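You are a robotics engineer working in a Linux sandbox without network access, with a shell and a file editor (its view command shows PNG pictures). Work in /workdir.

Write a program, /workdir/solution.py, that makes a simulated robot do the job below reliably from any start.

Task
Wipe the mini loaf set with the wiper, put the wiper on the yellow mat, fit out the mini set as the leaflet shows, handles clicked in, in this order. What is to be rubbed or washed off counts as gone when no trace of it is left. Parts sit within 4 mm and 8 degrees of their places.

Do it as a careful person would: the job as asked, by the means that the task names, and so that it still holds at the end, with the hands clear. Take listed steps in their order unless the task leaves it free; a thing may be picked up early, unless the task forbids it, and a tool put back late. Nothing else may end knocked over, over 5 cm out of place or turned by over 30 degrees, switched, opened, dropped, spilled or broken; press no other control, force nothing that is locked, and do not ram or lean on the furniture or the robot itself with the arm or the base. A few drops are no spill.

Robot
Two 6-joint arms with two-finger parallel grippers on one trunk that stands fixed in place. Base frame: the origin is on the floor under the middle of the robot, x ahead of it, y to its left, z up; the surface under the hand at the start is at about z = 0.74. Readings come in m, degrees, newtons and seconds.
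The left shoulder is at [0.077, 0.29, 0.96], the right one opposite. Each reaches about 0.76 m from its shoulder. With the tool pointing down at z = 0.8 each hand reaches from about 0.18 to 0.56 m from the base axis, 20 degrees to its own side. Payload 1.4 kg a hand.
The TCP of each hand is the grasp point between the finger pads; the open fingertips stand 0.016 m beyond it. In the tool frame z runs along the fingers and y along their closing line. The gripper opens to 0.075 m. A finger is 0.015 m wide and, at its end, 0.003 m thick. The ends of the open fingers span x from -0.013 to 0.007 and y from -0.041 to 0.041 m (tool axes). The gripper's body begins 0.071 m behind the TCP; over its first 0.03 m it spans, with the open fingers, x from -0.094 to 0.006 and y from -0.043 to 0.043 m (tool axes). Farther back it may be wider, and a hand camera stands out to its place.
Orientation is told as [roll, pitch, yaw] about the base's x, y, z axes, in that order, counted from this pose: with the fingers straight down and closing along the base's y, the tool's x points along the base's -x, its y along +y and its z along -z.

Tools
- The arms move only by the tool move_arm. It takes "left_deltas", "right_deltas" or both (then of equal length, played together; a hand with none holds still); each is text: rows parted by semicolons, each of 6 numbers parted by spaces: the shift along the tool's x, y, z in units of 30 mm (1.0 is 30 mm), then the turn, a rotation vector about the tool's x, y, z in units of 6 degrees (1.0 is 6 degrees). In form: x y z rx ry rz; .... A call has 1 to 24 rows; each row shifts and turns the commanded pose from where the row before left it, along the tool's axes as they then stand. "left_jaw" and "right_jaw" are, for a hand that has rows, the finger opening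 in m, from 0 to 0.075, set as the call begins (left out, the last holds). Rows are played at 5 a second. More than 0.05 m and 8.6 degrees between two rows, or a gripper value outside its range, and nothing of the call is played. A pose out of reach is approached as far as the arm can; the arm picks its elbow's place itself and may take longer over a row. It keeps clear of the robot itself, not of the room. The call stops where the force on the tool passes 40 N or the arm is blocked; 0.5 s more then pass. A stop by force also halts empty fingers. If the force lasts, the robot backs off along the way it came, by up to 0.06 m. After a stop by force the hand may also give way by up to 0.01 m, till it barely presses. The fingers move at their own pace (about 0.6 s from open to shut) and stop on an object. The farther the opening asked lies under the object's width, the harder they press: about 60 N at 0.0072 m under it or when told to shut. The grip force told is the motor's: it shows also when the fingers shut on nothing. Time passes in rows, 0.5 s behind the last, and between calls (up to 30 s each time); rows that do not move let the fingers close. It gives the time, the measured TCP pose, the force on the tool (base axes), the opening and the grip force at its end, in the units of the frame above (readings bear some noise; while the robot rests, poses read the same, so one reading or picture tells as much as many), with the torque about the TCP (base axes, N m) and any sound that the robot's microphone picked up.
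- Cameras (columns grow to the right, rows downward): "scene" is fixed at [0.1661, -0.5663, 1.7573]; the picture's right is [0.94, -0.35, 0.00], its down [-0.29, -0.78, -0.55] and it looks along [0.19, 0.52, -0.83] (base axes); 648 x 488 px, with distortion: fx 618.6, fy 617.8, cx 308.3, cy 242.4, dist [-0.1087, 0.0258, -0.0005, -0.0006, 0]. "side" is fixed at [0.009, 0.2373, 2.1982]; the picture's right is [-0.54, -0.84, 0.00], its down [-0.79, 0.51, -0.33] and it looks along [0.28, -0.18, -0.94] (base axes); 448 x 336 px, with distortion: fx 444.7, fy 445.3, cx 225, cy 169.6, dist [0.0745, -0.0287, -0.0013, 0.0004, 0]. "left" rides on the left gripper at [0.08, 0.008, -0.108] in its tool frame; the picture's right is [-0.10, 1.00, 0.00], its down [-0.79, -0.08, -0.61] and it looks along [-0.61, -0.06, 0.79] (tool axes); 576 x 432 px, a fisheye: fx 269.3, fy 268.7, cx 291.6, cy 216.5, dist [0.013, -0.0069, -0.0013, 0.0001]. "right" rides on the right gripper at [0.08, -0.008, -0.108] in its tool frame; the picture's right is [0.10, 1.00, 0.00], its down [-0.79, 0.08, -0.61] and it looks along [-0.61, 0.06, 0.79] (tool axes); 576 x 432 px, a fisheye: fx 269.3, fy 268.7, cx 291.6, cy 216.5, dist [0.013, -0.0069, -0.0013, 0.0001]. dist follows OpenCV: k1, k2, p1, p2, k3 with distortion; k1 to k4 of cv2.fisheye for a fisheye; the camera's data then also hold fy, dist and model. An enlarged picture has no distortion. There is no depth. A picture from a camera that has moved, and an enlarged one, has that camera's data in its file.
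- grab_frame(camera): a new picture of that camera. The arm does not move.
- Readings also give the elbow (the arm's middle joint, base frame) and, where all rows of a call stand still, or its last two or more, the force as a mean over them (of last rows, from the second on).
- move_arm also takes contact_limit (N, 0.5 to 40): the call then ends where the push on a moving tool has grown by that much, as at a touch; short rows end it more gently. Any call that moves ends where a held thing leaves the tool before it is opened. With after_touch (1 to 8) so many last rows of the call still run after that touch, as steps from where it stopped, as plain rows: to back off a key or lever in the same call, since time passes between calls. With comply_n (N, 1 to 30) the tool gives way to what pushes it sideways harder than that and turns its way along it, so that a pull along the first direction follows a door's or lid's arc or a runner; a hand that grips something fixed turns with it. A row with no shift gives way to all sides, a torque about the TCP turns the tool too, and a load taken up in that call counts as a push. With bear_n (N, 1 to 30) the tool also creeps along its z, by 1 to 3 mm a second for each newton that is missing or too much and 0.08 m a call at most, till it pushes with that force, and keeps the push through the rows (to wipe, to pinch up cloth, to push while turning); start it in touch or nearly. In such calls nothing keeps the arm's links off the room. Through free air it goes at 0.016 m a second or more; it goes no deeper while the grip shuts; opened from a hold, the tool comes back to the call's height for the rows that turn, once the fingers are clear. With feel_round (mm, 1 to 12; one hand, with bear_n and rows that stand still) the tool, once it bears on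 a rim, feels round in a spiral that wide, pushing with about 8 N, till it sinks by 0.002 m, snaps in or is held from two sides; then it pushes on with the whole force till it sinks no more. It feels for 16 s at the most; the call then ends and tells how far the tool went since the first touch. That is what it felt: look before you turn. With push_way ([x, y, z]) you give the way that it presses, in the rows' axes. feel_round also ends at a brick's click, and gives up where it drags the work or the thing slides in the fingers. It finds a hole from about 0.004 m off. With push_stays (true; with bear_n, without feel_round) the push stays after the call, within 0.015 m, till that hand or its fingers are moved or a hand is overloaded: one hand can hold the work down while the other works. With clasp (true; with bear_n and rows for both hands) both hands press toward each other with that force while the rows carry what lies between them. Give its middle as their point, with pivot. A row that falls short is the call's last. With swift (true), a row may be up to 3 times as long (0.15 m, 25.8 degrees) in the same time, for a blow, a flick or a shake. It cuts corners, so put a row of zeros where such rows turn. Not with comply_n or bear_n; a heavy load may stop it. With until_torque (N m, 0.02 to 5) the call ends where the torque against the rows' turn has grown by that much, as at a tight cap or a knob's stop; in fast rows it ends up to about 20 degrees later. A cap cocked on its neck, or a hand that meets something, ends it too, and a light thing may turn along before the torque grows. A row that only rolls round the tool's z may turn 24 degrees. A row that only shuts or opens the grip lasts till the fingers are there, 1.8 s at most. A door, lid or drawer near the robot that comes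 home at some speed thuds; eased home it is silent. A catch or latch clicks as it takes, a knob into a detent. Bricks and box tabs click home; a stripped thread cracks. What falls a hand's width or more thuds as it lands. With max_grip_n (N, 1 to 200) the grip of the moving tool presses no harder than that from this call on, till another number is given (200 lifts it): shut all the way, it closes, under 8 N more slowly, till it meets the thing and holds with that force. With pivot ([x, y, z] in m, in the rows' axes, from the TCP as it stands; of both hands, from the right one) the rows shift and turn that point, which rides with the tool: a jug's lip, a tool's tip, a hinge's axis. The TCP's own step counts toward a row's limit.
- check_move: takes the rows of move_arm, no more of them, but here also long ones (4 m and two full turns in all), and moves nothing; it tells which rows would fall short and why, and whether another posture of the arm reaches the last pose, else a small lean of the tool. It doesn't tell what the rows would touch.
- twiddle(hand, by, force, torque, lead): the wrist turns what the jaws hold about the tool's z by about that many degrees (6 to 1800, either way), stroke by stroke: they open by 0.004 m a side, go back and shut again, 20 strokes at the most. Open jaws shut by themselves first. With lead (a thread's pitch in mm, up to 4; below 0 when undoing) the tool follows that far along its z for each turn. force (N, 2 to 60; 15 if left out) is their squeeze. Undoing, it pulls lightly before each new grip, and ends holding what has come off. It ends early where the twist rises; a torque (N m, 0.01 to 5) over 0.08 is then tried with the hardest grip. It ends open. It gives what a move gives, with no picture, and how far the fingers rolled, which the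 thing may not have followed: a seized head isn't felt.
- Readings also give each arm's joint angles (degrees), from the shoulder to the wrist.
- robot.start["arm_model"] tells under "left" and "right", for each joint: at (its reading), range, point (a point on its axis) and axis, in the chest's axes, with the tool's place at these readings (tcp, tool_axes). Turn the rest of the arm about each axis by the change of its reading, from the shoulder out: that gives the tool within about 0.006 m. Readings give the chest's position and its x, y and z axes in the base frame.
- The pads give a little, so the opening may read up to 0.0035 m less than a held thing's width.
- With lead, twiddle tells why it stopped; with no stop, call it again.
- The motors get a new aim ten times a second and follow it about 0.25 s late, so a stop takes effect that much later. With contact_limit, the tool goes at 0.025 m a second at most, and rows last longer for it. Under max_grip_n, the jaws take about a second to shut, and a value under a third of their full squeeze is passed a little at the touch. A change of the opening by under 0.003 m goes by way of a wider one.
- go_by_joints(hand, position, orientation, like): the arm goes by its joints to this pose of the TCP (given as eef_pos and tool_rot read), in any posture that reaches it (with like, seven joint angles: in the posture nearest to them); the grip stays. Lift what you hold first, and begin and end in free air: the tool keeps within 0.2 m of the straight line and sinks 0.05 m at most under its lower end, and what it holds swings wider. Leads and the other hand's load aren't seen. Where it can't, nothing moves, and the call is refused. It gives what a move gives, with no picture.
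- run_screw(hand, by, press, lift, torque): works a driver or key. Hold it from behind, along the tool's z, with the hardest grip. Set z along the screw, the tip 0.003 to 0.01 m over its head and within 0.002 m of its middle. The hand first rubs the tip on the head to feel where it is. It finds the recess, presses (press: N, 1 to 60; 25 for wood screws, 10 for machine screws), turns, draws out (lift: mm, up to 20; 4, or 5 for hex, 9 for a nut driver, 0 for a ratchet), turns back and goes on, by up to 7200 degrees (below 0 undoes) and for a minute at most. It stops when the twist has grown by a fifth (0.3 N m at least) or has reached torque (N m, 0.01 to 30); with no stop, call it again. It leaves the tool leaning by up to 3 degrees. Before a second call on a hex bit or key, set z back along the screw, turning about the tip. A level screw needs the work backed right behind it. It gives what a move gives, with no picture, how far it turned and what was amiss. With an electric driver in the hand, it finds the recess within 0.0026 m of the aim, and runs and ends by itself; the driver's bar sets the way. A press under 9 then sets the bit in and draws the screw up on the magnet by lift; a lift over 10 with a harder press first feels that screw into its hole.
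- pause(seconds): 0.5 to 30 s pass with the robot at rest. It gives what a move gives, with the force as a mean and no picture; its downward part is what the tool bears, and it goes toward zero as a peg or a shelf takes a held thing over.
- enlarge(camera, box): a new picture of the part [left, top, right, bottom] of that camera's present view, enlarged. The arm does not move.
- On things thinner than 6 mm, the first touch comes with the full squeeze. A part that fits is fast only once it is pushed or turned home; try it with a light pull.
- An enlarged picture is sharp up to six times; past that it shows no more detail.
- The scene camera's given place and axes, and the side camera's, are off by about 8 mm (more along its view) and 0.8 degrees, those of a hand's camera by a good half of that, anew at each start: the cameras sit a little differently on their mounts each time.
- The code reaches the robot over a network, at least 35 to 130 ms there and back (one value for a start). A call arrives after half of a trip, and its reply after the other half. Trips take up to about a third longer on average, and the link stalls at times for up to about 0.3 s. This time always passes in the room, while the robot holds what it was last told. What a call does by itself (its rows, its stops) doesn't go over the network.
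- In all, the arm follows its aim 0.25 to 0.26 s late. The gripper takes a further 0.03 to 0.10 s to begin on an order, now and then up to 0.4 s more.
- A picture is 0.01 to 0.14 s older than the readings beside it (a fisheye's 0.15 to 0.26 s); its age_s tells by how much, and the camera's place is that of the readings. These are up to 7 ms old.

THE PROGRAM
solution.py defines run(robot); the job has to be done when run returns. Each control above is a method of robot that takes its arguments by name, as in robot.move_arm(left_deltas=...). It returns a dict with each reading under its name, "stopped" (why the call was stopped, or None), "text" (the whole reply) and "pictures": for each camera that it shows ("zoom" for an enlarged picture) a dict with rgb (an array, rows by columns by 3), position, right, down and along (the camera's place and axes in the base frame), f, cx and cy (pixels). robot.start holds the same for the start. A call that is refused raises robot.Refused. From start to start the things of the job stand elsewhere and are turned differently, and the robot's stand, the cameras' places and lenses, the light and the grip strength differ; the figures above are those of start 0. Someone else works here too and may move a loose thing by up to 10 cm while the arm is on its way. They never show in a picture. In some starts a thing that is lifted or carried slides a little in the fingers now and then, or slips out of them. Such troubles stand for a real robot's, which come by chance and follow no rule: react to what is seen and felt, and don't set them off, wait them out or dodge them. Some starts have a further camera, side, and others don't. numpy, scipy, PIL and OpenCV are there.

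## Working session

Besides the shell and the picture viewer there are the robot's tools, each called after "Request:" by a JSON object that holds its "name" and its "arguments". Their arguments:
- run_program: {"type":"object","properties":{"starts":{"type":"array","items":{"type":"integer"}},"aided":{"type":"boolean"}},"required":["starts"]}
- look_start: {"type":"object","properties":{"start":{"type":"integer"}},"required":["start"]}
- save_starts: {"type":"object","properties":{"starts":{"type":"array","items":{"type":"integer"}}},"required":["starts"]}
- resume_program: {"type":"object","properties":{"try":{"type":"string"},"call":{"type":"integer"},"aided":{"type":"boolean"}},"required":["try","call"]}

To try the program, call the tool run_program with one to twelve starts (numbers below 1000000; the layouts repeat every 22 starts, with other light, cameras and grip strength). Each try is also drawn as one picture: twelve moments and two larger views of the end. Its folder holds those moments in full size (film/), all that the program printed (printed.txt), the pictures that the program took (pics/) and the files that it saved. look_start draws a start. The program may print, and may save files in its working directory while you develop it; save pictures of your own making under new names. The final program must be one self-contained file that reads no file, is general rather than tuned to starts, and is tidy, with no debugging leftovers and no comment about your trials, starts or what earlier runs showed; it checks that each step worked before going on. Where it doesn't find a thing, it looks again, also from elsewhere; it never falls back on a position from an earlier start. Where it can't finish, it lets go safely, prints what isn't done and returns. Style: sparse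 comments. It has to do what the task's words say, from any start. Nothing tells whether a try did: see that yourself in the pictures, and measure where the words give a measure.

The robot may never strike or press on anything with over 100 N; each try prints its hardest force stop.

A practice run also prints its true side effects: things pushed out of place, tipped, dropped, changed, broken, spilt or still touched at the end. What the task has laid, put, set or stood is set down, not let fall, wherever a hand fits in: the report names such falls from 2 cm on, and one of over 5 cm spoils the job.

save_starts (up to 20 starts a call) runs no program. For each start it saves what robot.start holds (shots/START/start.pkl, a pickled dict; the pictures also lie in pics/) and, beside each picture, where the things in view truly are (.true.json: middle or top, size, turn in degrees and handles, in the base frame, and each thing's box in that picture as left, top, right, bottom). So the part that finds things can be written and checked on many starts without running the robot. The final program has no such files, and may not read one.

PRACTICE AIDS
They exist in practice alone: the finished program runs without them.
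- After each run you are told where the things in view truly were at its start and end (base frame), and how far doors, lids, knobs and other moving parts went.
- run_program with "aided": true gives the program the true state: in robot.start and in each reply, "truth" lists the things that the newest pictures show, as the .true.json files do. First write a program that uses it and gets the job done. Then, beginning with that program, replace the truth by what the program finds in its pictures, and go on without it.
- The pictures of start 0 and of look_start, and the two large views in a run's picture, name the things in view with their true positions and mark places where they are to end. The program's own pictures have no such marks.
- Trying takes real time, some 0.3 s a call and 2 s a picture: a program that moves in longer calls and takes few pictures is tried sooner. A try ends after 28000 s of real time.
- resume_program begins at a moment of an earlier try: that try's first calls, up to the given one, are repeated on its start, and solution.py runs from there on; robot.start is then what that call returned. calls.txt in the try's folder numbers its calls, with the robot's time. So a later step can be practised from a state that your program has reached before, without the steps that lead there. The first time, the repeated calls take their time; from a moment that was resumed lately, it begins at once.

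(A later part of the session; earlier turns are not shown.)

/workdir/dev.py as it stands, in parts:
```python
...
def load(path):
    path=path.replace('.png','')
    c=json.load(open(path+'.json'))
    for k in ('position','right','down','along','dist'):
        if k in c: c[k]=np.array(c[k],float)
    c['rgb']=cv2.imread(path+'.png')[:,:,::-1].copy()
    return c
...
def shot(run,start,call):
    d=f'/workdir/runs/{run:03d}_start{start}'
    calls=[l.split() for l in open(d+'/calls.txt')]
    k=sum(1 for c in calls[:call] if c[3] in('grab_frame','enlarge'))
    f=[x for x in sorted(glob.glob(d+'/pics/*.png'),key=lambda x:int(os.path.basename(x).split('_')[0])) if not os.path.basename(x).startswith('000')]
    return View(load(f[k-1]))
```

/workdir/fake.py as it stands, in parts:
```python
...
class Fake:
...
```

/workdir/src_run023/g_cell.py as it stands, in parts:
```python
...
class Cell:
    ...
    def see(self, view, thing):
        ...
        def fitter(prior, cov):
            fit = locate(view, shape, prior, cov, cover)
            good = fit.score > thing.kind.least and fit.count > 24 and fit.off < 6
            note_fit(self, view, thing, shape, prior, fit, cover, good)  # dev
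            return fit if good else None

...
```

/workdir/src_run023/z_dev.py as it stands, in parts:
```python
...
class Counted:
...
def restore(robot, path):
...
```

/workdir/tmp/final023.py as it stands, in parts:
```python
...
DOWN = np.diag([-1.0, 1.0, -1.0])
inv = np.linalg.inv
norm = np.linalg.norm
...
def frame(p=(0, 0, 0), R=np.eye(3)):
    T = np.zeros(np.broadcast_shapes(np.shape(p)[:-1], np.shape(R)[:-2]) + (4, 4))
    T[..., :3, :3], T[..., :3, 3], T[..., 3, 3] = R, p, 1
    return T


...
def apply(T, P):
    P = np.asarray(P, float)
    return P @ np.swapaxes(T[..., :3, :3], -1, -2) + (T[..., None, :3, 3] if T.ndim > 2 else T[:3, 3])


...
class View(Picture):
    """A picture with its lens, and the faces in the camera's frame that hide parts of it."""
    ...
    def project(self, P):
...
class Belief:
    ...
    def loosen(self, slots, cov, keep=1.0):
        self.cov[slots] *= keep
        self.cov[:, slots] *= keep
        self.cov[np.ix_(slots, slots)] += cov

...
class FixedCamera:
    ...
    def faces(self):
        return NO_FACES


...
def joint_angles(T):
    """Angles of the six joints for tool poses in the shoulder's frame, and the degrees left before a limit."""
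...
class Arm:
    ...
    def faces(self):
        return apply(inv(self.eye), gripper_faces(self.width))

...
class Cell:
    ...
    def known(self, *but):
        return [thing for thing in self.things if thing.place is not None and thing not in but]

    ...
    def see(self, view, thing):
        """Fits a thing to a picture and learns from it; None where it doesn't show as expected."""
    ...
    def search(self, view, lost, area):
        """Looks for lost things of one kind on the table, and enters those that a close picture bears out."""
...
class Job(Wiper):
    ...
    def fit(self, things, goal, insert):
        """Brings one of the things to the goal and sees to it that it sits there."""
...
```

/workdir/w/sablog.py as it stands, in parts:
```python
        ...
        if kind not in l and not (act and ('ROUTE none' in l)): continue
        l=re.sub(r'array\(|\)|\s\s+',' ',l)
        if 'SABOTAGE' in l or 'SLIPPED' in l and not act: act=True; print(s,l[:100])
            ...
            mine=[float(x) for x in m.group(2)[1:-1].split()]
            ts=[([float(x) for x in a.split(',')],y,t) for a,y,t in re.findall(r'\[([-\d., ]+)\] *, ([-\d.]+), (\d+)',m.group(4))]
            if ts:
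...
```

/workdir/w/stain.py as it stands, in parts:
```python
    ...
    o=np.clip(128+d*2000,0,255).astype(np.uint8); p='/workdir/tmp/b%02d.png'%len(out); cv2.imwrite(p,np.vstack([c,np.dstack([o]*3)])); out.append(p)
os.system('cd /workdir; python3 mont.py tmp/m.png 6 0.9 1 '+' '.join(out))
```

Request:
{"name": "run_program", "arguments": {"starts": [53,54,50,55,45,51,52,47]}}

```text
start 53: the program ran to its end; ended at 411 s after 251 calls; force stops 0; side effects: none; picture: runs/028_start53/film.png
truly, at the start (base frame, m): wiper middle [0.384, -0.166, 0.751]; mini loaf set middle [0.54, 0.11, 0.772], turned -90.0 degrees; yellow mat top [0.385, -0.168, 0.744], turned -90.0 degrees; pierced false floor middle [0.36, 0.223, 0.752], turned -91.0 degrees; tin divider middle [0.522, -0.124, 0.764], turned -90.0 degrees; mini sliding lid middle [0.304, 0.361, 0.755], turned 176.0 degrees; pierced false floor middle [0.358, 0.13, 0.752], turned -95.0 degrees; tin divider middle [0.56, -0.124, 0.764], turned -90.0 degrees; mini sliding lid middle [0.425, 0.396, 0.755], turned -180.0 degrees; pierced false floor middle [0.348, -0.007, 0.754], turned 124.0 degrees; tin divider middle [0.598, -0.124, 0.764], turned -90.0 degrees; mini sliding lid middle [0.692, 0.405, 0.755], turned 108.0 degrees; carrying handle middle [0.56, -0.194, 0.778], turned -90.0 degrees; carrying handle middle [0.56, -0.236, 0.778], turned -90.0 degrees; red spacer middle [0.325, -0.515, 0.752], turned 180.0 degrees; five-hole plate middle [0.385, -0.385, 0.748], turned -65.0 degrees
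truly, at the end (base frame, m): wiper middle [0.384, -0.166, 0.751]; mini loaf set middle [0.54, 0.11, 0.772], turned -90.0 degrees; yellow mat top [0.385, -0.168, 0.744], turned -90.0 degrees; pierced false floor middle [0.36, 0.223, 0.752], turned -91.0 degrees; tin divider middle [0.522, -0.124, 0.764], turned -90.0 degrees; mini sliding lid middle [0.304, 0.361, 0.755], turned 176.0 degrees; pierced false floor middle [0.358, 0.13, 0.752], turned -95.0 degrees; tin divider middle [0.56, -0.124, 0.764], turned -90.0 degrees; mini sliding lid middle [0.425, 0.396, 0.755], turned -180.0 degrees; pierced false floor middle [0.348, -0.007, 0.754], turned 124.0 degrees; tin divider middle [0.598, -0.124, 0.764], turned -90.0 degrees; mini sliding lid middle [0.692, 0.405, 0.755], turned 108.0 degrees; carrying handle middle [0.561, -0.199, 0.778], turned -90.0 degrees; carrying handle middle [0.56, -0.236, 0.778], turned -90.0 degrees; red spacer middle [0.325, -0.515, 0.752], turned 180.0 degrees; short silver post middle [0.37, -0.575, 0.771], turned 180.0 degrees
END withdraw

start 54: the program ran to its end; ended at 401 s after 290 calls; force stops 0; side effects: none; picture: runs/028_start54/film.png
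truly, at the start (base frame, m): wiper middle [0.384, -0.216, 0.751]; mini loaf set middle [0.54, 0.06, 0.772], turned -90.0 degrees; yellow mat top [0.385, -0.218, 0.744], turned -90.0 degrees; pierced false floor middle [0.362, 0.168, 0.752], turned -87.0 degrees; tin divider middle [0.522, -0.174, 0.764], turned -90.0 degrees; mini sliding lid middle [0.33, 0.353, 0.755], turned 176.0 degrees; pierced false floor middle [0.359, 0.077, 0.752], turned -79.0 degrees; tin divider middle [0.56, -0.174, 0.764], turned -90.0 degrees; mini sliding lid middle [0.448, 0.325, 0.755], turned -174.0 degrees; pierced false floor middle [0.346, -0.026, 0.752], turned -85.0 degrees; tin divider middle [0.598, -0.174, 0.764], turned -90.0 degrees; mini sliding lid middle [0.564, 0.34, 0.755], turned -175.0 degrees; carrying handle middle [0.56, -0.244, 0.778], turned -90.0 degrees; carrying handle middle [0.56, -0.286, 0.778], turned -90.0 degrees; red spacer middle [0.325, -0.565, 0.752], turned 180.0 degrees; five-hole plate middle [0.385, -0.435, 0.748], turned -65.0 degrees
truly, at the end (base frame, m): wiper middle [0.384, -0.216, 0.751]; mini loaf set middle [0.54, 0.06, 0.772], turned -90.0 degrees; yellow mat top [0.385, -0.218, 0.744], turned -90.0 degrees; pierced false floor middle [0.362, 0.168, 0.752], turned -87.0 degrees; tin divider middle [0.522, -0.174, 0.764], turned -90.0 degrees; mini sliding lid middle [0.33, 0.353, 0.755], turned 176.0 degrees; pierced false floor middle [0.359, 0.077, 0.752], turned -79.0 degrees; tin divider middle [0.56, -0.174, 0.764], turned -90.0 degrees; mini sliding lid middle [0.448, 0.325, 0.755], turned -174.0 degrees; pierced false floor middle [0.346, -0.026, 0.752], turned -85.0 degrees; tin divider middle [0.598, -0.174,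 0.764], turned -90.0 degrees; mini sliding lid middle [0.564, 0.34, 0.755], turned -175.0 degrees; carrying handle middle [0.56, -0.245, 0.778], turned -90.0 degrees; carrying handle middle [0.565, -0.288, 0.762], turned -90.0 degrees; red spacer middle [0.325, -0.565, 0.752], turned 180.0 degrees; short silver post middle [0.37, -0.625, 0.771], turned 180.0 degrees
END withdraw

start 50: the program ran to its end; ended at 375 s after 231 calls; force stops 0; side effects: none; picture: runs/028_start50/film.png
truly, at the start (base frame, m): wiper middle [0.384, -0.166, 0.751]; mini loaf set middle [0.54, 0.11, 0.772], turned -90.0 degrees; yellow mat top [0.385, -0.168, 0.744], turned -90.0 degrees; pierced false floor middle [0.355, 0.211, 0.752], turned -94.0 degrees; tin divider middle [0.522, -0.124, 0.764], turned -90.0 degrees; mini sliding lid middle [0.335, 0.35, 0.755], turned 169.0 degrees; pierced false floor middle [0.362, 0.118, 0.752], turned -88.0 degrees; tin divider middle [0.56, -0.124, 0.764], turned -90.0 degrees; mini sliding lid middle [0.465, 0.389, 0.755], turned 174.0 degrees; pierced false floor middle [0.346, 0.016, 0.752], turned -92.0 degrees; tin divider middle [0.598, -0.124, 0.764], turned -90.0 degrees; mini sliding lid middle [0.574, 0.386, 0.755], turned -180.0 degrees; carrying handle middle [0.56, -0.194, 0.778], turned -90.0 degrees; carrying handle middle [0.56, -0.236, 0.778], turned -90.0 degrees; red spacer middle [0.325, -0.515, 0.752], turned 180.0 degrees; five-hole plate middle [0.385, -0.385, 0.748], turned -65.0 degrees
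truly, at the end (base frame, m): wiper middle [0.384, -0.166, 0.751]; mini loaf set middle [0.54, 0.11, 0.772], turned -90.0 degrees; yellow mat top [0.385, -0.168, 0.744], turned -90.0 degrees; pierced false floor middle [0.355, 0.211, 0.752], turned -94.0 degrees; tin divider middle [0.522, -0.124, 0.764], turned -90.0 degrees; mini sliding lid middle [0.335, 0.35, 0.755], turned 169.0 degrees; pierced false floor middle [0.362, 0.118, 0.752], turned -88.0 degrees; tin divider middle [0.56, -0.124, 0.764], turned -90.0 degrees; mini sliding lid middle [0.465, 0.389, 0.755], turned 174.0 degrees; pierced false floor middle [0.346, 0.016, 0.752], turned -92.0 degrees; tin divider middle [0.598, -0.124, 0.764], turned -90.0 degrees; mini sliding lid middle [0.574, 0.386, 0.755], turned -180.0 degrees; carrying handle middle [0.565, -0.193, 0.763], turned -93.0 degrees; carrying handle middle [0.561, -0.238, 0.778], turned -90.0 degrees; red spacer middle [0.325, -0.515, 0.752], turned 180.0 degrees; short silver post middle [0.37, -0.575, 0.771], turned 180.0 degrees
END withdraw

start 55: the program ran to its end; ended at 409 s after 242 calls; force stops 0; side effects: none; picture: runs/028_start55/film.png
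truly, at the start (base frame, m): wiper middle [0.384, -0.116, 0.751]; mini loaf set middle [0.54, 0.16, 0.772], turned -90.0 degrees; yellow mat top [0.385, -0.118, 0.744], turned -90.0 degrees; pierced false floor middle [0.367, 0.255, 0.752], turned -92.0 degrees; tin divider middle [0.522, -0.074, 0.764], turned -90.0 degrees; mini sliding lid middle [0.316, 0.433, 0.755], turned 178.0 degrees; pierced false floor middle [0.329, 0.161, 0.752], turned 98.0 degrees; tin divider middle [0.56, -0.074, 0.764], turned -90.0 degrees; mini sliding lid middle [0.462, 0.421, 0.755], turned 178.0 degrees; pierced false floor middle [0.357, 0.044, 0.752], turned -90.0 degrees; tin divider middle [0.598, -0.074, 0.764], turned -90.0 degrees; mini sliding lid middle [0.578, 0.446, 0.755], turned 178.0 degrees; carrying handle middle [0.56, -0.144, 0.778], turned -90.0 degrees; carrying handle middle [0.56, -0.186, 0.778], turned -90.0 degrees; red spacer middle [0.325, -0.465, 0.752], turned 180.0 degrees; short silver post middle [0.37, -0.525, 0.771], turned 180.0 degrees
truly, at the end (base frame, m): wiper middle [0.384, -0.116, 0.751]; mini loaf set middle [0.54, 0.16, 0.772], turned -90.0 degrees; yellow mat top [0.385, -0.118, 0.744], turned -90.0 degrees; pierced false floor middle [0.367, 0.255, 0.752], turned -92.0 degrees; tin divider middle [0.522, -0.074, 0.764], turned -90.0 degrees; mini sliding lid middle [0.316, 0.433, 0.755], turned 178.0 degrees; pierced false floor middle [0.329, 0.161, 0.752], turned 98.0 degrees; tin divider middle [0.56, -0.074, 0.764], turned -90.0 degrees; mini sliding lid middle [0.462, 0.421, 0.755], turned 178.0 degrees; pierced false floor middle [0.357, 0.044, 0.752], turned -90.0 degrees; tin divider middle [0.598, -0.074, 0.764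], turned -90.0 degrees; mini sliding lid middle [0.578, 0.446, 0.755], turned 178.0 degrees; carrying handle middle [0.561, -0.147, 0.778], turned -90.0 degrees; carrying handle middle [0.56, -0.186, 0.778], turned -90.0 degrees; red spacer middle [0.325, -0.465, 0.752], turned 180.0 degrees; short silver post middle [0.37, -0.525, 0.771], turned 180.0 degrees
END withdraw

start 45: the program ran to its end; ended at 452 s after 385 calls; force stops 0; side effects: none; picture: runs/028_start45/film.png
truly, at the start (base frame, m): wiper middle [0.384, -0.216, 0.751]; mini loaf set middle [0.54, 0.06, 0.772], turned -90.0 degrees; yellow mat top [0.385, -0.218, 0.744], turned -90.0 degrees; pierced false floor middle [0.354, 0.171, 0.752], turned -86.0 degrees; tin divider middle [0.522, -0.174, 0.764], turned -90.0 degrees; mini sliding lid middle [0.324, 0.307, 0.755], turned -176.0 degrees; pierced false floor middle [0.361, 0.059, 0.752], turned -96.0 degrees; tin divider middle [0.56, -0.174, 0.764], turned -90.0 degrees; mini sliding lid middle [0.452, 0.339, 0.755], turned 179.0 degrees; pierced false floor middle [0.339, -0.039, 0.752], turned -89.0 degrees; tin divider middle [0.598, -0.174, 0.764], turned -90.0 degrees; mini sliding lid middle [0.658, 0.372, 0.755], turned 179.0 degrees; carrying handle middle [0.56, -0.244, 0.778], turned -90.0 degrees; carrying handle middle [0.56, -0.286, 0.778], turned -90.0 degrees; red spacer middle [0.325, -0.565, 0.752], turned 180.0 degrees; five-hole plate middle [0.385, -0.435, 0.748], turned -65.0 degrees
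truly, at the end (base frame, m): wiper middle [0.384, -0.216, 0.751]; mini loaf set middle [0.54, 0.06, 0.772], turned -90.0 degrees; yellow mat top [0.385, -0.218, 0.744], turned -90.0 degrees; pierced false floor middle [0.354, 0.171, 0.752], turned -86.0 degrees; tin divider middle [0.522, -0.174, 0.764], turned -90.0 degrees; mini sliding lid middle [0.324, 0.307, 0.755], turned -176.0 degrees; pierced false floor middle [0.361, 0.059, 0.752], turned -96.0 degrees; tin divider middle [0.56, -0.174, 0.764], turned -90.0 degrees; mini sliding lid middle [0.452, 0.339, 0.755], turned 179.0 degrees; pierced false floor middle [0.339, -0.039, 0.752], turned -89.0 degrees; tin divider middle [0.598, -0.174, 0.764], turned -90.0 degrees; mini sliding lid middle [0.658, 0.372, 0.755], turned 179.0 degrees; carrying handle middle [0.56, -0.244, 0.778], turned -90.0 degrees; carrying handle middle [0.56, -0.291, 0.778], turned -90.0 degrees; red spacer middle [0.325, -0.565, 0.752], turned 180.0 degrees; short silver post middle [0.37, -0.625, 0.771], turned 180.0 degrees
END withdraw

start 51: the program ran to its end; ended at 398 s after 299 calls; force stops 0; side effects: none; picture: runs/028_start51/film.png
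truly, at the start (base frame, m): wiper middle [0.384, -0.216, 0.751]; mini loaf set middle [0.54, 0.06, 0.772], turned -90.0 degrees; yellow mat top [0.385, -0.218, 0.744], turned -90.0 degrees; pierced false floor middle [0.338, 0.139, 0.752], turned 95.0 degrees; tin divider middle [0.522, -0.174, 0.764], turned -90.0 degrees; mini sliding lid middle [0.325, 0.337, 0.755], turned 174.0 degrees; pierced false floor middle [0.35, 0.053, 0.752], turned -95.0 degrees; tin divider middle [0.56, -0.174, 0.764], turned -90.0 degrees; mini sliding lid middle [0.451, 0.324, 0.755], turned -172.0 degrees; pierced false floor middle [0.349, -0.036, 0.752], turned -90.0 degrees; tin divider middle [0.598, -0.174, 0.764], turned -90.0 degrees; mini sliding lid middle [0.588, 0.353, 0.755], turned -179.0 degrees; carrying handle middle [0.56, -0.244, 0.778], turned -90.0 degrees; carrying handle middle [0.56, -0.286, 0.778], turned -90.0 degrees; red spacer middle [0.325, -0.565, 0.752], turned 180.0 degrees; five-hole plate middle [0.385, -0.435, 0.748], turned -65.0 degrees
truly, at the end (base frame, m): wiper middle [0.384, -0.216, 0.751]; mini loaf set middle [0.54, 0.06, 0.772], turned -90.0 degrees; yellow mat top [0.385, -0.218, 0.744], turned -90.0 degrees; pierced false floor middle [0.338, 0.139, 0.752], turned 95.0 degrees; tin divider middle [0.522, -0.174, 0.764], turned -90.0 degrees; mini sliding lid middle [0.325, 0.337, 0.755], turned 174.0 degrees; pierced false floor middle [0.35, 0.053, 0.752], turned -95.0 degrees; tin divider middle [0.56, -0.174, 0.764], turned -90.0 degrees; mini sliding lid middle [0.451, 0.324, 0.755], turned -172.0 degrees; pierced false floor middle [0.349, -0.036, 0.752], turned -90.0 degrees; tin divider middle [0.598, -0.174, 0.764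], turned -90.0 degrees; mini sliding lid middle [0.588, 0.353, 0.755], turned -179.0 degrees; carrying handle middle [0.56, -0.244, 0.778], turned -90.0 degrees; carrying handle middle [0.561, -0.288, 0.778], turned -90.0 degrees; red spacer middle [0.325, -0.565, 0.752], turned 180.0 degrees; short silver post middle [0.37, -0.625, 0.771], turned 180.0 degrees
END withdraw

start 52: the program ran to its end; ended at 364 s after 276 calls; force stops 0; side effects: none; picture: runs/028_start52/film.png
truly, at the start (base frame, m): wiper middle [0.384, -0.216, 0.751]; mini loaf set middle [0.54, 0.06, 0.772], turned -90.0 degrees; yellow mat top [0.385, -0.218, 0.744], turned -90.0 degrees; pierced false floor middle [0.344, 0.151, 0.752], turned -100.0 degrees; tin divider middle [0.522, -0.174, 0.764], turned -90.0 degrees; mini sliding lid middle [0.32, 0.308, 0.755], turned -8.0 degrees; pierced false floor middle [0.36, 0.047, 0.752], turned -88.0 degrees; tin divider middle [0.56, -0.174, 0.764], turned -90.0 degrees; mini sliding lid middle [0.433, 0.333, 0.755], turned -178.0 degrees; pierced false floor middle [0.357, -0.048, 0.752], turned -88.0 degrees; tin divider middle [0.598, -0.174, 0.764], turned -90.0 degrees; mini sliding lid middle [0.662, 0.378, 0.755], turned -79.0 degrees; carrying handle middle [0.56, -0.244, 0.778], turned -90.0 degrees; carrying handle middle [0.56, -0.286, 0.778], turned -90.0 degrees; red spacer middle [0.325, -0.565, 0.752], turned 180.0 degrees; five-hole plate middle [0.385, -0.435, 0.748], turned -65.0 degrees
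truly, at the end (base frame, m): wiper middle [0.384, -0.216, 0.751]; mini loaf set middle [0.54, 0.06, 0.772], turned -90.0 degrees; yellow mat top [0.385, -0.218, 0.744], turned -90.0 degrees; pierced false floor middle [0.344, 0.151, 0.752], turned -100.0 degrees; tin divider middle [0.522, -0.174, 0.764], turned -90.0 degrees; mini sliding lid middle [0.32, 0.308, 0.755], turned -8.0 degrees; pierced false floor middle [0.36, 0.047, 0.752], turned -88.0 degrees; tin divider middle [0.56, -0.174, 0.764], turned -90.0 degrees; mini sliding lid middle [0.433, 0.333, 0.755], turned -178.0 degrees; pierced false floor middle [0.357, -0.048, 0.752], turned -88.0 degrees; tin divider middle [0.598, -0.174, 0.764], turned -90.0 degrees; mini sliding lid middle [0.662, 0.378, 0.755], turned -79.0 degrees; carrying handle middle [0.56, -0.246, 0.778], turned -90.0 degrees; carrying handle middle [0.552, -0.319, 0.76], turned -71.0 degrees; red spacer middle [0.325, -0.565, 0.752], turned 180.0 degrees; short silver post middle [0.37, -0.625, 0.771], turned 180.0 degrees
END withdraw

start 47: the program ran to its end; ended at 438 s after 310 calls; force stops 0; side effects: none; picture: runs/028_start47/film.png
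truly, at the start (base frame, m): wiper middle [0.384, -0.216, 0.751]; mini loaf set middle [0.54, 0.06, 0.772], turned -90.0 degrees; yellow mat top [0.385, -0.218, 0.744], turned -90.0 degrees; pierced false floor middle [0.352, 0.152, 0.752], turned -85.0 degrees; tin divider middle [0.522, -0.174, 0.764], turned -90.0 degrees; mini sliding lid middle [0.328, 0.311, 0.755], turned -15.0 degrees; pierced false floor middle [0.354, 0.051, 0.752], turned -88.0 degrees; tin divider middle [0.56, -0.174, 0.764], turned -90.0 degrees; mini sliding lid middle [0.458, 0.345, 0.755], turned -174.0 degrees; pierced false floor middle [0.354, -0.04, 0.752], turned -83.0 degrees; tin divider middle [0.598, -0.174, 0.764], turned -90.0 degrees; mini sliding lid middle [0.571, 0.331, 0.755], turned 177.0 degrees; carrying handle middle [0.56, -0.244, 0.778], turned -90.0 degrees; carrying handle middle [0.56, -0.286, 0.778], turned -90.0 degrees; red spacer middle [0.325, -0.565, 0.752], turned 180.0 degrees; five-hole plate middle [0.385, -0.435, 0.748], turned -65.0 degrees
truly, at the end (base frame, m): wiper middle [0.384, -0.216, 0.751]; mini loaf set middle [0.54, 0.06, 0.772], turned -90.0 degrees; yellow mat top [0.385, -0.218, 0.744], turned -90.0 degrees; pierced false floor middle [0.352, 0.152, 0.752], turned -85.0 degrees; tin divider middle [0.522, -0.174, 0.764], turned -90.0 degrees; mini sliding lid middle [0.328, 0.311, 0.755], turned -15.0 degrees; pierced false floor middle [0.354, 0.051, 0.752], turned -88.0 degrees; tin divider middle [0.56, -0.174, 0.764], turned -90.0 degrees; mini sliding lid middle [0.458, 0.345, 0.755], turned -174.0 degrees; pierced false floor middle [0.354, -0.04, 0.752], turned -83.0 degrees; tin divider middle [0.598, -0.174,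 0.764], turned -90.0 degrees; mini sliding lid middle [0.571, 0.331, 0.755], turned 177.0 degrees; carrying handle middle [0.56, -0.244, 0.778], turned -90.0 degrees; carrying handle middle [0.56, -0.29, 0.778], turned -90.0 degrees; red spacer middle [0.325, -0.565, 0.752], turned 180.0 degrees; short silver post middle [0.37, -0.625, 0.771], turned 180.0 degrees
END withdraw
```

```bash
cd /workdir; for s in 53 54 50 55 45 51 52 47; do echo "== $s"; grep -E 'SLIPPED|FAILED|TEXT|RECOV' runs/028_start$s/log.txt | cut -c1-170 | head -5; grep -E 'shut' runs/028_start$s/log.txt | awk '{printf "%s ",$5}'; echo;  grep -E 'LIFT 22' runs/028_start$s/log.txt | cut -d' ' -f5- | cut -c1-90 | head -4; done
```

```text
== 53
97 160s RECOVERED handle None [ 559.39 -192.1     1.38    6.77   -0.27   -0.03]
166 277s RECOVERED handle None [ 559.25 -196.66    4.01   -9.7    -0.45    0.11]
0.0139 0.0141 0.0135 0.014 0.0135 0.0141 0.0138 
0.0139 [-0.4  0.9 -1.2] [ 0.62  2.06  0.38 -0.2   0.03 -0.01]
0.0141 [ 4.4 -3.7 -1.9] [ 1.03 -0.41  1.21 -0.04  0.02 -0.31]
0.0135 [ 6.4 -5.3 -1.7] [ 1.07  2.7  -0.2  -0.58  0.27 -0.11]
0.014 [ 4.4 -3.8 -2.6] [ 2.78  1.01  0.63 -0.47  0.33  0.02]
== 54
157 200s RECOVERED handle None [ 571.12 -274.51   -0.12   -2.89   -1.11    1.42]
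190 262s RECOVERED handle None [ 573.4  -311.77   19.42   -1.06  120.5   133.03]
0.0137 0.0138 0.0138 0.014 0.0137 0.0137 0.0136 
0.0137 [ 0.5  0.2 -1.5] [ 1.88 -1.59  1.48  0.3   0.09  0.09]
0.0138 [-0.5  0.6 -1. ] [ 0.18 -2.52  1.22  0.    0.02  0.  ]
0.0138 [-0.4  0.3 -1.3] [ 1.02 -2.73  0.74  0.22  0.12  0.19]
0.014 [-1.1  0.9 -0.9] [-1.05 -2.14  0.44 -0.11 -0.31  0.08]
== 50
72 130s RECOVERED handle None [ 564.73 -198.2     0.17    6.25   -0.31    0.35]
151 252s RECOVERED handle None [ 571.2  -162.55   16.21   84.02   -2.92   -2.32]
0.0136 0.0133 0.0136 0.0139 0.0137 0.0135 0.0138 
0.0136 [ 6.8 -6.4 -7.3] [ 4.01 13.64  6.26 -0.25 -0.47  0.07]
0.0133 [-4.3  4.   0.3] [ 4.27  6.45  3.14 -0.65  0.36  0.1 ]
0.0136 [ 1.3 -1.4 -2.3] [ 0.22  0.78  0.33 -0.16  0.04 -0.01]
0.0139 [ 0.6  0.2 -1. ] [ 2.11  2.17  1.06 -0.32  0.34 -0.09]
== 55
71 122s RECOVERED handle None [ 568.61 -143.33    2.95    7.14   -0.33   -0.36]
116 202s RECOVERED handle None [ 568.76 -143.3     3.69    7.24   -0.31   -0.29]
187 314s RECOVERED handle None [ 568.01 -143.21    3.7     7.32   -0.24   -0.39]
0.0135 0.0135 0.0137 0.0135 0.0138 0.014 
0.0135 [-3.7  3.3 -0.2] [ 1.59  1.4   1.53 -0.38  0.21 -0.14]
0.0135 [-1.   1.2 -0.8] [ 1.43 -0.44  1.49  0.    0.09 -0.05]
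0.0137 [-3.9  2.7 -0.5] [ 5.81  5.03  3.25 -0.67  0.72 -0.17]
0.0135 [-1.4  0.3 -1.8] [ 2.12  3.1   3.13 -0.27  0.11  0.09]
== 45
0.0137 0.0137 0.0137 0.0137 0.0137 0.0141 0.0137 0.0139 0.0134 
0.0137 [ 1.1  0.2 -2.7] [-0.39  0.32  0.16  0.04 -0.1  -0.49]
0.0137 [ 0.8 -0.4 -1.3] [ 2.32 -2.62  0.48  0.27  0.4   0.2 ]
0.0137 [-0.7 -0.1 -0.7] [ 1.   -1.76  1.01  0.14  0.06 -0.32]
0.0137 [-1.3 -0.5 -1.4] [ 1.56 -3.34  1.44  0.26  0.16  0.12]
== 51
171 226s RECOVERED handle None [ 556.86 -281.6     3.23    7.46   -0.51    0.6 ]
0.0138 0.0138 0.0138 0.014 0.014 0.014 0.0135 0.0139 
0.0138 [ 2.7 -1.7 -2.7] [-0.19 -0.32  0.21  0.16  0.23 -0.17]
0.0138 [-0.2  0.8 -0.5] [ 0.91 -1.17  0.61  0.26  0.04 -0.15]
0.0138 [-0.6  1.2 -0.1] [-1.08 -0.07 -0.04  0.03 -0.09 -0.33]
0.014 [ 0.6  1.  -1.9] [ 1.13 -1.48  0.78  0.31 -0.02 -0.21]
== 52
152 199s TEXT ['stopped in row 2 (right hand): the held thing left the tool; the commanded pose is now the measured one']
152 199s SLIPPED handle 0.0001 [ 562.89 -289.67  839.72]
165 214s RECOVERED handle None [ 564.52 -352.6    11.94   19.15 -103.93 -128.13]
0.0141 0.0138 0.0139 0.0136 0.0139 0.0139 0.0142 0.014 0.014 
0.0141 [-1.1 -0.5 -1.3] [ 2.08 -0.65  1.18  0.32 -0.26 -0.03]
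0.0138 [-1.6 -0.1 -1. ] [ 2.92 -1.26  0.32  0.15  0.19  0.1 ]
0.0139 [-1.5  0.2 -0.4] [ 1.69 -0.93  1.3   0.1   0.22 -0.04]
0.0136 [-1.3 -0.1  0.1] [-0.23 -0.66  0.09  0.35 -0.21 -0.14]
== 47
119 158s RECOVERED handle None [ 562.37 -281.63    2.87    7.67   -0.48    0.69]
218 284s RECOVERED handle None [ 561.71 -284.23    2.01   -7.55    1.58    1.03]
276 370s RECOVERED handle None [ 560.78 -282.36    4.74    7.45   -0.15   -0.12]
0.0139 0.014 0.0135 0.0142 0.0139 0.0137 
0.0139 [ 0.8 -0.5 -1.3] [ 1.47 -1.37  0.18  0.09 -0.17 -0.01]
0.014 [-0.7 -0.8 -0.1] [ 1.22 -0.99  0.16  0.16  0.13 -0.06]
0.0135 [ 2.  -1.2 -2.3] [-0.55 -2.32  0.53  0.27 -0.19 -0.1 ]
0.0142 [ 0.8  0.  -0.5] [ 1.08 -1.28  0.5   0.02  0.07  0.27]
```

```bash
cd /workdir && grep -B12 -A1 '152 199s SLIPPED' runs/028_start52/log.txt | grep -v travel| cut -c1-160; echo; HIDE='travel|overlook|trace|loaf set|CHECK|rack' ./lg 28 50 'ROUTE' | sed -n '1,22p' | cut -c1-150; echo ...; grep -B22 -m1 'snap astray' <(sed -n '/^1[0-9][0-9] /p' runs/028_start50/log.txt) | grep -vE 'travel|loaf set|rack' | cut -c1-150; grep -h 'LIFT 22' runs/028_start*/log.txt | sed 's/[][]/ /g' | awk '{print $8}' | sort -n | head -12 | tr '\n' ' '
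```

```text
137 182s press handle -2 0.0 [ 0.67 -0.62 -0.95] [-1.4  0.3  0.7]
140 186s ROUTE handle right [5.6, 2.2] direct from [ 559.71 -287.96  743.85] 0 tip [-1.41  7.07 53.53] dir [ 0.62  0.56 -0.56] slant 0 0 to [  0.  151.9  24.7] 
143 188s see right w loaf set s 0.57 t 0.57 n 259 off 0.3 [ 0.   0.1 -0.2 -0.   0.  -0. ] [v143_73]
143 188s see right w rack s 0.87 t 0.87 n 57 off 0.9 [-0.   0.4 -0.3  0.   0.   0.1] [v143_74]
143 188s see right w handle s 0.52 t 0.52 n 86 off 4.4 [ 1.6 -0.5  0.4 -1.9 -1.1 -0. ] [v143_75]
144 188s see right z handle s 0.60 t 0.60 n 84 off 4.7 [ 0.2 -0.9 -0.5 -1.4  0.5  0.1] [v144_76]
147 194s grip at [-0.39  0.14  0.18  0.07  0.29  0.1 ] [-2.9 -0.1  1.6]
148 195s shut handle 0.0139 [-0.86  0.25  0.22  0.01  0.04 -0.08]
149 196s LIFT 22 0.0139 [-0.4 -0.3 -2.1] [ 0.54 -0.36  0.01  0.12  0.04 -0.06]
150 197s LIFT 50 0.0139 [ 0.5 -0.4 -1.6] [ 1.05 -1.67  1.01  0.16 -0.14 -0.16]
152 199s TEXT ['stopped in row 2 (right hand): the held thing left the tool; the commanded pose is now the measured one']
152 199s SLIPPED handle 0.0001 [ 562.89 -289.67  839.72]
154 200s snap astray [v154_77]

27 61s ROUTE handle left [2.3, 4.7] direct from [ 563.15 -197.08  743.94] -1 tip [ 8.59 -8.19 54.86] dir [ 0.62 -0.65 -0.45] slant 0 0 to [  0.  151.9
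33 78s see left w handle s 0.52 t 0.52 n 82 off 1.7 [-0.3 -1.3 -0.4 -2.1  0.1  0.1] [v033_37]
34 78s see left z handle s 0.67 t 0.67 n 86 off 4.0 [-0.2 -1.2 -0.  -1.5  0.1  0.1] [v034_38]
36 82s grip at [-0.2  -0.94 -0.01  0.42  0.14 -0.01] [-3.5  2.6  1.5]
37 83s shut handle 0.0136 [-0.46 -0.76  0.26  0.2  -0.29  0.02]
38 85s LIFT 22 0.0136 [ 6.8 -6.4 -7.3] [ 4.01 13.64  6.26 -0.25 -0.47  0.07]
39 86s LIFT 50 0.0136 [ 4.2 -3.4 -1.5] [-2.06 -6.12 -3.56 -0.16 -0.15  0.1 ]
44 90s see left w handle s 0.61 t 0.61 n 93 off 2.7 [ 1.  -0.2  0.3  0.2 -1.5  0. ] [v044_40]
45 90s see left z handle s 0.59 t 0.59 n 93 off 2.6 [-0.1 -0.3 -0.4  0.1  0.7 -0.1] [v045_41]
49 95s see left z handle s 0.60 t 0.60 n 94 off 0.7 [-0.1  0.  -0.1  0.   0.2  0.1] [v049_42]
50 96s lower handle 18.0 [-0.74  0.01 17.53] [-0.2  0.8  0.2]
51 97s lower handle 15.5 [-0.17 -0.07 14.61] [-2.5  1.9  0. ]
52 98s press handle 2.0 0.0 [ 1.03 -0.88  4.73] [-4.6  3.6  1.4]
53 99s press handle -2 0.0 [ 0.34 -1.12  1.42] [ 0.  -0.2 -0.3]
56 102s ROUTE handle left [2.2, 4.7] direct from [ 562.7  -196.53  743.93] 0 tip [-1.41 -7.07 53.53] dir [ 0.62 -0.56 -0.56] slant 0 0 to [  0.  151.9
59 105s NOSEE left w handle s 0.35 t 0.35 n 86 off 3.7 [ 0.8 -2.4  0.6  0.9 -5.7 -1.2] [v059_46]
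60 105s NOSEE left z handle s 0.23 t 0.23 n 84 off 2.5 [ 0.  -0.6  0.1 -0.4 -8.8 -0. ] [v060_47]
61 105s snap astray [v061_48]
71 130s see right w handle s 0.59 t 0.59 n 75 off 1.4 [-0.9  1.4 -1.2  0.3  1.4  1.2] [v071_52]
72 130s see right z handle s 0.64 t 0.64 n 76 off 3.7 [-0.8  0.6  2.2  0.1 -0.7 -0.4] [v072_53]
72 130s RECOVERED handle None [ 564.73 -198.2     0.17    6.25   -0.31    0.35]
72 130s ROUTE handle left [2.8, 4.5] direct from [ 564.73 -198.2   740.17] 0 tip [ 8.59 -8.19 54.86] dir [ 0.62 -0.65 -0.45] slant 0 0 to [  0.  151.9
...
112 204s lower handle 6 [-2.84  2.09  5.91] [-1.5  1.8  1.8]
113 205s press handle -4 0.0 [-2.2   1.58 -0.26] [-5.9  5.4  4.6]
116 209s ROUTE handle left [3.5, 5.3] direct from [ 570.81 -201.22  741.44] 1 tip [-1.41 -8.19 54.86] dir [ 0.62 -0.65 -0.45] slant 0 0 to [  0.  151.
119 211s see left w handle s 0.55 t 0.55 n 82 off 1.1 [ 3.8 -1.6 -0.5  0.1 -0.3  0.4] [v119_67]
120 211s see left z handle s 0.47 t 0.47 n 82 off 3.8 [-4.6  1.9  0.6 -0.1  0.3 -0.6] [v120_68]
122 215s grip at [-0.23 -0.03 -0.55 -0.02 -0.13  0.18] [-2.9  3.3  1.2]
123 216s shut handle 0.0139 [ 0.26 -0.45 -0.73  0.08  0.03 -0.08]
124 217s LIFT 22 0.0139 [ 0.6  0.2 -1. ] [ 2.11  2.17  1.06 -0.32  0.34 -0.09]
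125 218s LIFT 50 0.0139 [-2.   2.3 -0.9] [ 3.31  4.22  1.24 -0.64  0.49  0.02]
130 223s see left w handle s 0.62 t 0.62 n 88 off 2.4 [-3.   2.2  0.9  1.3  1.8 -1.2] [v130_70]
131 223s see left z handle s 0.45 t 0.45 n 88 off 1.9 [-0.1  0.4  0.3  0.3  0.2  0.1] [v131_71]
132 226s lower handle 6 [ 3.35 -1.65 16.08] [ 0.7 -0.4  1.5]
133 226s press handle -4 0.0 [ 7.56 -7.07 17.45] [-1.9  1.   1.3]
136 230s ROUTE handle left [3.4, 5.3] direct from [ 570.24 -200.89  741.57] 1 tip [-1.41 -8.19 54.86] dir [ 0.62 -0.65 -0.45] slant 0 0 to [  0.  151.
139 232s NOSEE left w handle s 0.25 t 0.25 n 82 off 2.8 [ -2.6 -11.8  -0.3   0.4   0.3   0.3] [v139_73]
140 232s NOSEE left z handle s 0.21 t 0.21 n 82 off 1.9 [ 3.4 -3.1  0.7 -0.1 -0.5  2.7] [v140_74]
141 232s snap astray [v141_75]
-7.3 -6.5 -2.8 -2.7 -2.7 -2.7 -2.6 -2.6 -2.5 -2.3 -2.3 -2.1 
```

```bash
cd /workdir && cat fake.py; grep -c 'CHECKPOINT astray' runs/022_start*/log.txt runs/028_start*/log.txt | tr '\n' ' '; ls runs/022_start26/pics | sed -n 60,75p | tr '\n' ' '; cat runs/022_start26/pics/$(ls runs/022_start26/pics | grep true | sed -n 30p) | head -c 1200
```

```text
from dev import *
class Fake:
    class Refused(Exception): pass
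    def __init__(s,i):
        s.start=pickle.load(open(f'/workdir/shots/{i}/start.pkl','rb'))
        s.T={n:frame(s.start[n+'_eef_pos'],Rotation.from_euler('xyz',s.start[n+'_tool_rot'],degrees=True).as_matrix()@DOWN) for n in ('left','right')}
        s.w={'left':0.075,'right':0.075}; s.clock=0; s.thick=lambda n:0.002
    def reply(s,**k):
        r=dict(text='clock snap',stopped=None,clock=s.clock,pictures={})
        for n in s.T:
            r[n+'_eef_pos']=s.T[n][:3,3]; r[n+'_tool_rot']=Rotation.from_matrix(s.T[n][:3,:3]@DOWN).as_euler('xyz',degrees=True)
            r[n+'_gripper_width']=s.w[n]; r[n+'_wrist_force']=r[n+'_torque']=[0,0,0]
        r.update(k); return r
    def move_arm(s,**k):
        for n in s.T:
            if n+'_deltas' in k:
                rows=np.array([r.split() for r in k[n+'_deltas'].split(';')],float); assert len(rows)<=24
                for r in rows:
                    assert norm(r[:3])*0.03<=0.05 and norm(r[3:])*6<=8.6,r
                    s.T[n]=s.T[n]@twist(r*np.repeat([0.03,np.radians(6)],3))
                s.clock+=0.2*len(rows)+0.6
                if n+'_jaw' in k: s.w[n]=k[n+'_jaw'] or s.thick(n)
        return s.reply()
    def go_by_joints(s,**k): return s.reply()
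    def pause(s,seconds): s.clock+=seconds; return s.reply()
    def grab_frame(s,camera): return s.reply(pictures={camera:s.start['pictures'][camera]})
    def enlarge(s,camera,box):
        v=View(s.start['pictures'][camera]); c=v.c
        mid=np.array([box[0]+box[2],box[1]+box[3]])/2; h=(box[2]-box[0])/2; k=288/h
        z=dict(c); z.pop('dist',None); z.pop('model',None); z['f']=z['fy']=c['f']*k; z['cx']=288+(c['cx']-mid[0])*k; z['cy']=288+(c['cy']-mid[1])*k
        u,w=np.meshgrid(np.arange(576)+.5,np.arange(576)+.5)
        z['rgb']=v.colours(np.dstack([(u-z['cx'])/z['f'],(w-z['cy'])/z['f'],np.ones_like(u)]))[0]
        return s.reply(pictures={'zoom':z})
def ideal(i):
    """A job whose things stand at the truth and whose looks always succeed."""
    r=Fake(i); job=Job(Counted(r))
    P=lambda t:np.array(t.get('centre',t.get('top')))
    def T(t): return flat(*P(t)[:2],t['yaw']+90)
    job.put(job.set,T(named(i,'loaf set')[0]),ON_TABLE); sy=job.set.pose[1,3]
    job.put(job.rack,flat(0.56,sy-0.234),ON_TABLE)
    for th,t in zip(job.floors,named(i,'floor')): job.put(th,T(t),ON_TABLE)
    for th,t in zip(job.lids,named(i,'lid')): job.put(th,T(t),ON_TABLE)
    for thing, place in zip(job.dividers + job.handles, np.r_[SLOTS, HOLES]): job.put(thing,place,ON_TABLE,job.rack)
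    job.mat=Thing(Kind('mat',block_shape(105,95,0,4))); job.put(job.mat,flat(0.385,sy-0.278),ON_TABLE)
    corners = np.concatenate([apply(thing.pose, thing.shape.corners()).reshape(-1, 3) for thing in (job.mat, job.rack,*job.floors,*job.lids)])
    job.bounds = ConvexHull(corners[:, :2]).equations
    job.look=lambda *a:True; job.see=lambda *a:True; job.see_fingers=lambda *a:True
    job.press=lambda route,z,x=0,y=0,newtons=0: (route.arm.line(route.at(x,y,max(z,0))),max(z,0))[1]
    job.cloth_cells=lambda *a:np.array([[0.385,sy-0.278,0.75]])
    def thick(n):
        a=job.left if n=='left' else job.right
        f=sys._getframe()
        while f and 'grips' not in f.f_locals: f=f.f_back
        return f.f_locals['grips'].width if f else 0.003
    r.thick=thick
    job.stained=lambda tin: [job.overlooks(apply(job.set.pose,level_grid(np.array([-70,70,tin-27,tin+27])*MM,TIN_Z*MM,0.0107)).reshape(-1,3)).__next__(),False][1]
    job.slide_lid=lambda route:(job.carry(route,route.at(-154,0,24)),route.arm.line(route.at()),job.release(route,IN_SET),True)[3]
    return job
runs/022_start23/log.txt:12 runs/022_start24/log.txt:7 runs/022_start26/log.txt:9 runs/022_start28/log.txt:6 runs/022_start29/log.txt:11 runs/022_start33/log.txt:5 runs/022_start35/log.txt:9 runs/022_start36/log.txt:8 runs/022_start37/log.txt:8 runs/022_start39/log.txt:8 runs/022_start40/log.txt:6 runs/022_start43/log.txt:6 runs/028_start45/log.txt:0 runs/028_start47/log.txt:3 runs/028_start50/log.txt:2 runs/028_start51/log.txt:1 runs/028_start52/log.txt:1 runs/028_start53/log.txt:2 runs/028_start54/log.txt:2 runs/028_start55/log.txt:3 106_right.png 107_zoom.json 107_zoom.png 116_right.json 116_right.png 117_zoom.json 117_zoom.png 127_right.json 127_right.png 128_zoom.json 128_zoom.png 132_right.json 132_right.png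 133_zoom.json 133_zoom.png 149_right.json cat: runs/022_start26/pics/: Is a directory
```

```bash
cd /workdir && cat > w/cases.py <<'E'
from fake import *
import re
s0=pickle.load(open('/workdir/shots/0/start.pkl','rb'))
MOUNT={n:inv(frame(s0[n+'_eef_pos'],Rotation.from_euler('xyz',s0[n+'_tool_rot'],degrees=True).as_matrix()@DOWN))@View(s0['pictures'][n]).told for n in ('left','right')}
CENTRE={'divider':0.02,'handle':0.034,'lid':0.015,'false floor':0.012}
def cases(runs=(22,)):
    out=[]
    for run in runs:
      for f in sorted(glob.glob(f'/workdir/runs/{run:03d}_start*/log.txt')):
        s=int(f.split('start')[1].split('/')[0]); ck=None
        for l in open(f):
            if 'CHECKPOINT astray' in l: ck=int(l.split()[0])
            if ' TRUTH ' in l and ck:
                name=re.search(r'TRUTH (.*) mine',l).group(1)
                l2=re.sub(r'array\(|\)|\s\s+',' ',l)
                ts=[(np.array([float(x) for x in a.split(',')]),float(y),float(t)) for a,y,t in re.findall(r'\[([-\d., ]+)\] *, ([-\d.]+), (\d+)',l2)]
                out.append((run,s,ck,int(l.split()[0]),name,ts)); ck=None
    return out
def setup(case,most=3):
    run,s,ck,end,name,ts=case
    job=restore(Counted(Fake(s%22)),f'{run:03d}_start{s}/ck{ck}.pkl')
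    calls=[l.split() for l in open(f'/workdir/runs/{run:03d}_start{s}/calls.txt')]
    lost=[t for t in job.things if t.place is None and t.name==name]
    views=[]
    import io
    for c in calls[ck:end]:
        if c[3]=='grab_frame' and len(views)<most:
            v=shot(run,s,int(c[0]))
            if not v.fisheye: break
            arm=min(job.arms,key=lambda a:-joint_angles(inv(a.shoulder)@v.told@inv(MOUNT[a.name]))[1] if v.c.get('camera',a.name)==a.name else 1e9)
            k=sum(1 for d in calls[:int(c[0])] if d[3] in('grab_frame','enlarge'))
            fs=[x for x in sorted(glob.glob(f'/workdir/runs/{run:03d}_start{s}/pics/*.png'),key=lambda x:int(os.path.basename(x).split('_')[0])) if not os.path.basename(x).startswith('000')]
            arm=job.left if 'left' in fs[k-1] else job.right
            if views and norm(views[-1].told[:3,3]-v.told[:3,3])<0.002: continue
            arm.q=joint_angles(inv(arm.shoulder)@v.told@inv(MOUNT[arm.name]))[0]; arm.width=0.075
            job.belief.loosen(arm.slots[21:],arm.DRIFT,0); arm.errors[21:]=0
            v.eye,v.cover=arm,arm.faces()
            job.see(v,job.set); v.camera=arm.camera; views.append(v)
    others=[apply(t.pose,[0,0,CENTRE[name]])*1000 for t in job.known() if t.name==name]
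    ts=[t for t in ts if all(norm(t[0]-o)>14 for o in others)]
    true=min(ts,key=lambda t:norm(t[0][:2]-job.last[:2,3]*1000)) if ts else None
    return job,lost[-1],views,true
def quiet():
    g=Job.fit.__globals__; g['note']=lambda *a,**k:None; g['note_fit']=lambda *a:None
E
cat > w/c1.py <<'E'
from w.cases import *
quiet(); ims=[]
for case in cases():
    if case[4] not in ('divider','handle'): continue
    job,thing,views,true=setup(case)
    print(case[1:5],len(views),true, (job.last[:3,3]*1000).round())
    if true is None: continue
    row=[]
    for v in views[:2]:
        uv=v.project(apply(inv(v.camera),true[0]/1000)); u,w=np.clip(uv,[70,70],[v.w-70,v.h-70]).astype(int)
        im=cv2.resize((255*(v.rgb[w-70:w+70,u-70:u+70,::-1]/255.)**0.7).astype(np.uint8),None,fx=1.4,fy=1.4,interpolation=cv2.INTER_CUBIC); row.append(im)
    im=np.hstack(row); cv2.putText(im,'%d/%d t%d'%(case[1],case[2],true[2]),(2,14),0,0.5,(0,255,255),1); ims.append(im)
while len(ims)%4: ims.append(ims[0]*0)
cv2.imwrite('tmp/m.png',np.vstack([np.hstack(ims[i:i+4]) for i in range(0,len(ims),4)]))
E
./py w/c1.py 2>&1 | tail -45 | cut -c1-150
```

```text
(23, 218, 228, 'divider') 2 (array([541.,  60., 775.]), -89.0, 5.0) [543.  64. 779.]
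(23, 1413, 1434, 'handle') 3 (array([514., 236., 748.]), 58.0, 91.0) [543. 225. 839.]
(23, 1457, 1465, 'handle') 2 (array([536., -94., 785.]), -90.0, 19.0) [547. -86. 788.]
(23, 1476, 1485, 'handle') 2 (array([536., -94., 785.]), -90.0, 19.0) [ 744. -100.  863.]
(24, 214, 222, 'divider') 2 (array([ 492., -174.,  754.]), -86.0, 113.0) [ 528. -155.  811.]
(26, 118, 128, 'divider') 2 (array([ 477., -201.,  745.]), -110.0, 90.0) [ 535. -187.  820.]
(26, 142, 150, 'divider') 2 (array([ 564., -167.,  753.]), -94.0, 89.0) [ 568. -190.  821.]
(26, 160, 168, 'divider') 2 (array([ 564., -167.,  753.]), -94.0, 89.0) [ 633. -154.  778.]
(26, 184, 192, 'divider') 2 (array([ 573., -224.,  759.]), -96.0, 90.0) [ 597. -223.  798.]
(26, 469, 477, 'handle') 2 (array([ 564., -244.,  763.]), -97.0, 85.0) [ 555. -274.  798.]
(28, 190, 199, 'divider') 2 (array([ 541., -116.,  759.]), -92.0, 90.0) [ 561. -106.  811.]
(29, 161, 170, 'divider') 2 (array([541., 159., 775.]), -90.0, 2.0) [538. 163. 779.]
(29, 179, 188, 'divider') 2 (array([541., 159., 775.]), -90.0, 2.0) [538. 162. 775.]
(29, 387, 400, 'divider') 3 (array([554., -37., 768.]), -87.0, 53.0) [566. -21. 828.]
(29, 524, 532, 'divider') 2 (array([ 587., -187.,  759.]), -91.0, 90.0) [ 595. -169.  744.]
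(29, 822, 882, 'handle') 3 (array([ 529., -120.,  780.]), 107.0, 123.0) [ 558. -220.  799.]
(33, 313, 321, 'handle') 2 (array([542.,   6., 799.]), -90.0, 0.0) [539.   7. 768.]
(35, 170, 179, 'divider') 2 (array([ 547., -112.,  762.]), -97.0, 86.0) [546. -92. 826.]
(35, 223, 231, 'divider') 2 (array([ 597., -174.,  764.]), -90.0, 4.0) [ 602. -171.  761.]
(35, 240, 248, 'divider') 2 (array([ 598., -173.,  764.]), -90.0, 0.0) [ 624. -169.  752.]
(35, 541, 583, 'handle') 3 (array([664., 104., 780.]), 174.0, 97.0) [617.  44. 860.]
(36, 458, 468, 'handle') 2 (array([580., 193., 805.]), -65.0, 85.0) [601. 105. 873.]
(36, 492, 500, 'handle') 2 (array([542., -91., 799.]), -90.0, 0.0) [536. -89. 788.]
(37, 135, 144, 'divider') 2 (array([ 523., -173.,  764.]), -90.0, 3.0) [ 521. -174.  758.]
(37, 164, 174, 'divider') 2 (array([539.,  61., 775.]), -90.0, 3.0) [537.  59. 778.]
(37, 475, 488, 'handle') 3 (array([542., -93., 798.]), -90.0, 0.0) [539. -89. 795.]
(39, 152, 225, 'divider') 3 (array([560.,  10., 767.]), -90.0, 54.0) [545.   9. 759.]
(39, 268, 280, 'divider') 3 (array([ 630., -186.,  751.]), -84.0, 59.0) [ 590. -167.  827.]
(39, 496, 565, 'handle') 3 (array([617.,  84., 792.]), -112.0, 76.0) [619. -13. 864.]
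(40, 353, 369, 'handle') 3 (array([606., 182., 745.]), -101.0, 85.0) [577. 106. 869.]
(40, 383, 447, 'handle') 3 (array([ 580., -520.,  747.]), -83.0, 88.0) [ 558. -298.  782.]
(43, 124, 134, 'divider') 2 (array([538.,  61., 775.]), -90.0, 5.0) [543.  62. 781.]
(43, 186, 194, 'divider') 2 (array([ 559., -173.,  764.]), -90.0, 6.0) [ 566. -171.  784.]
```

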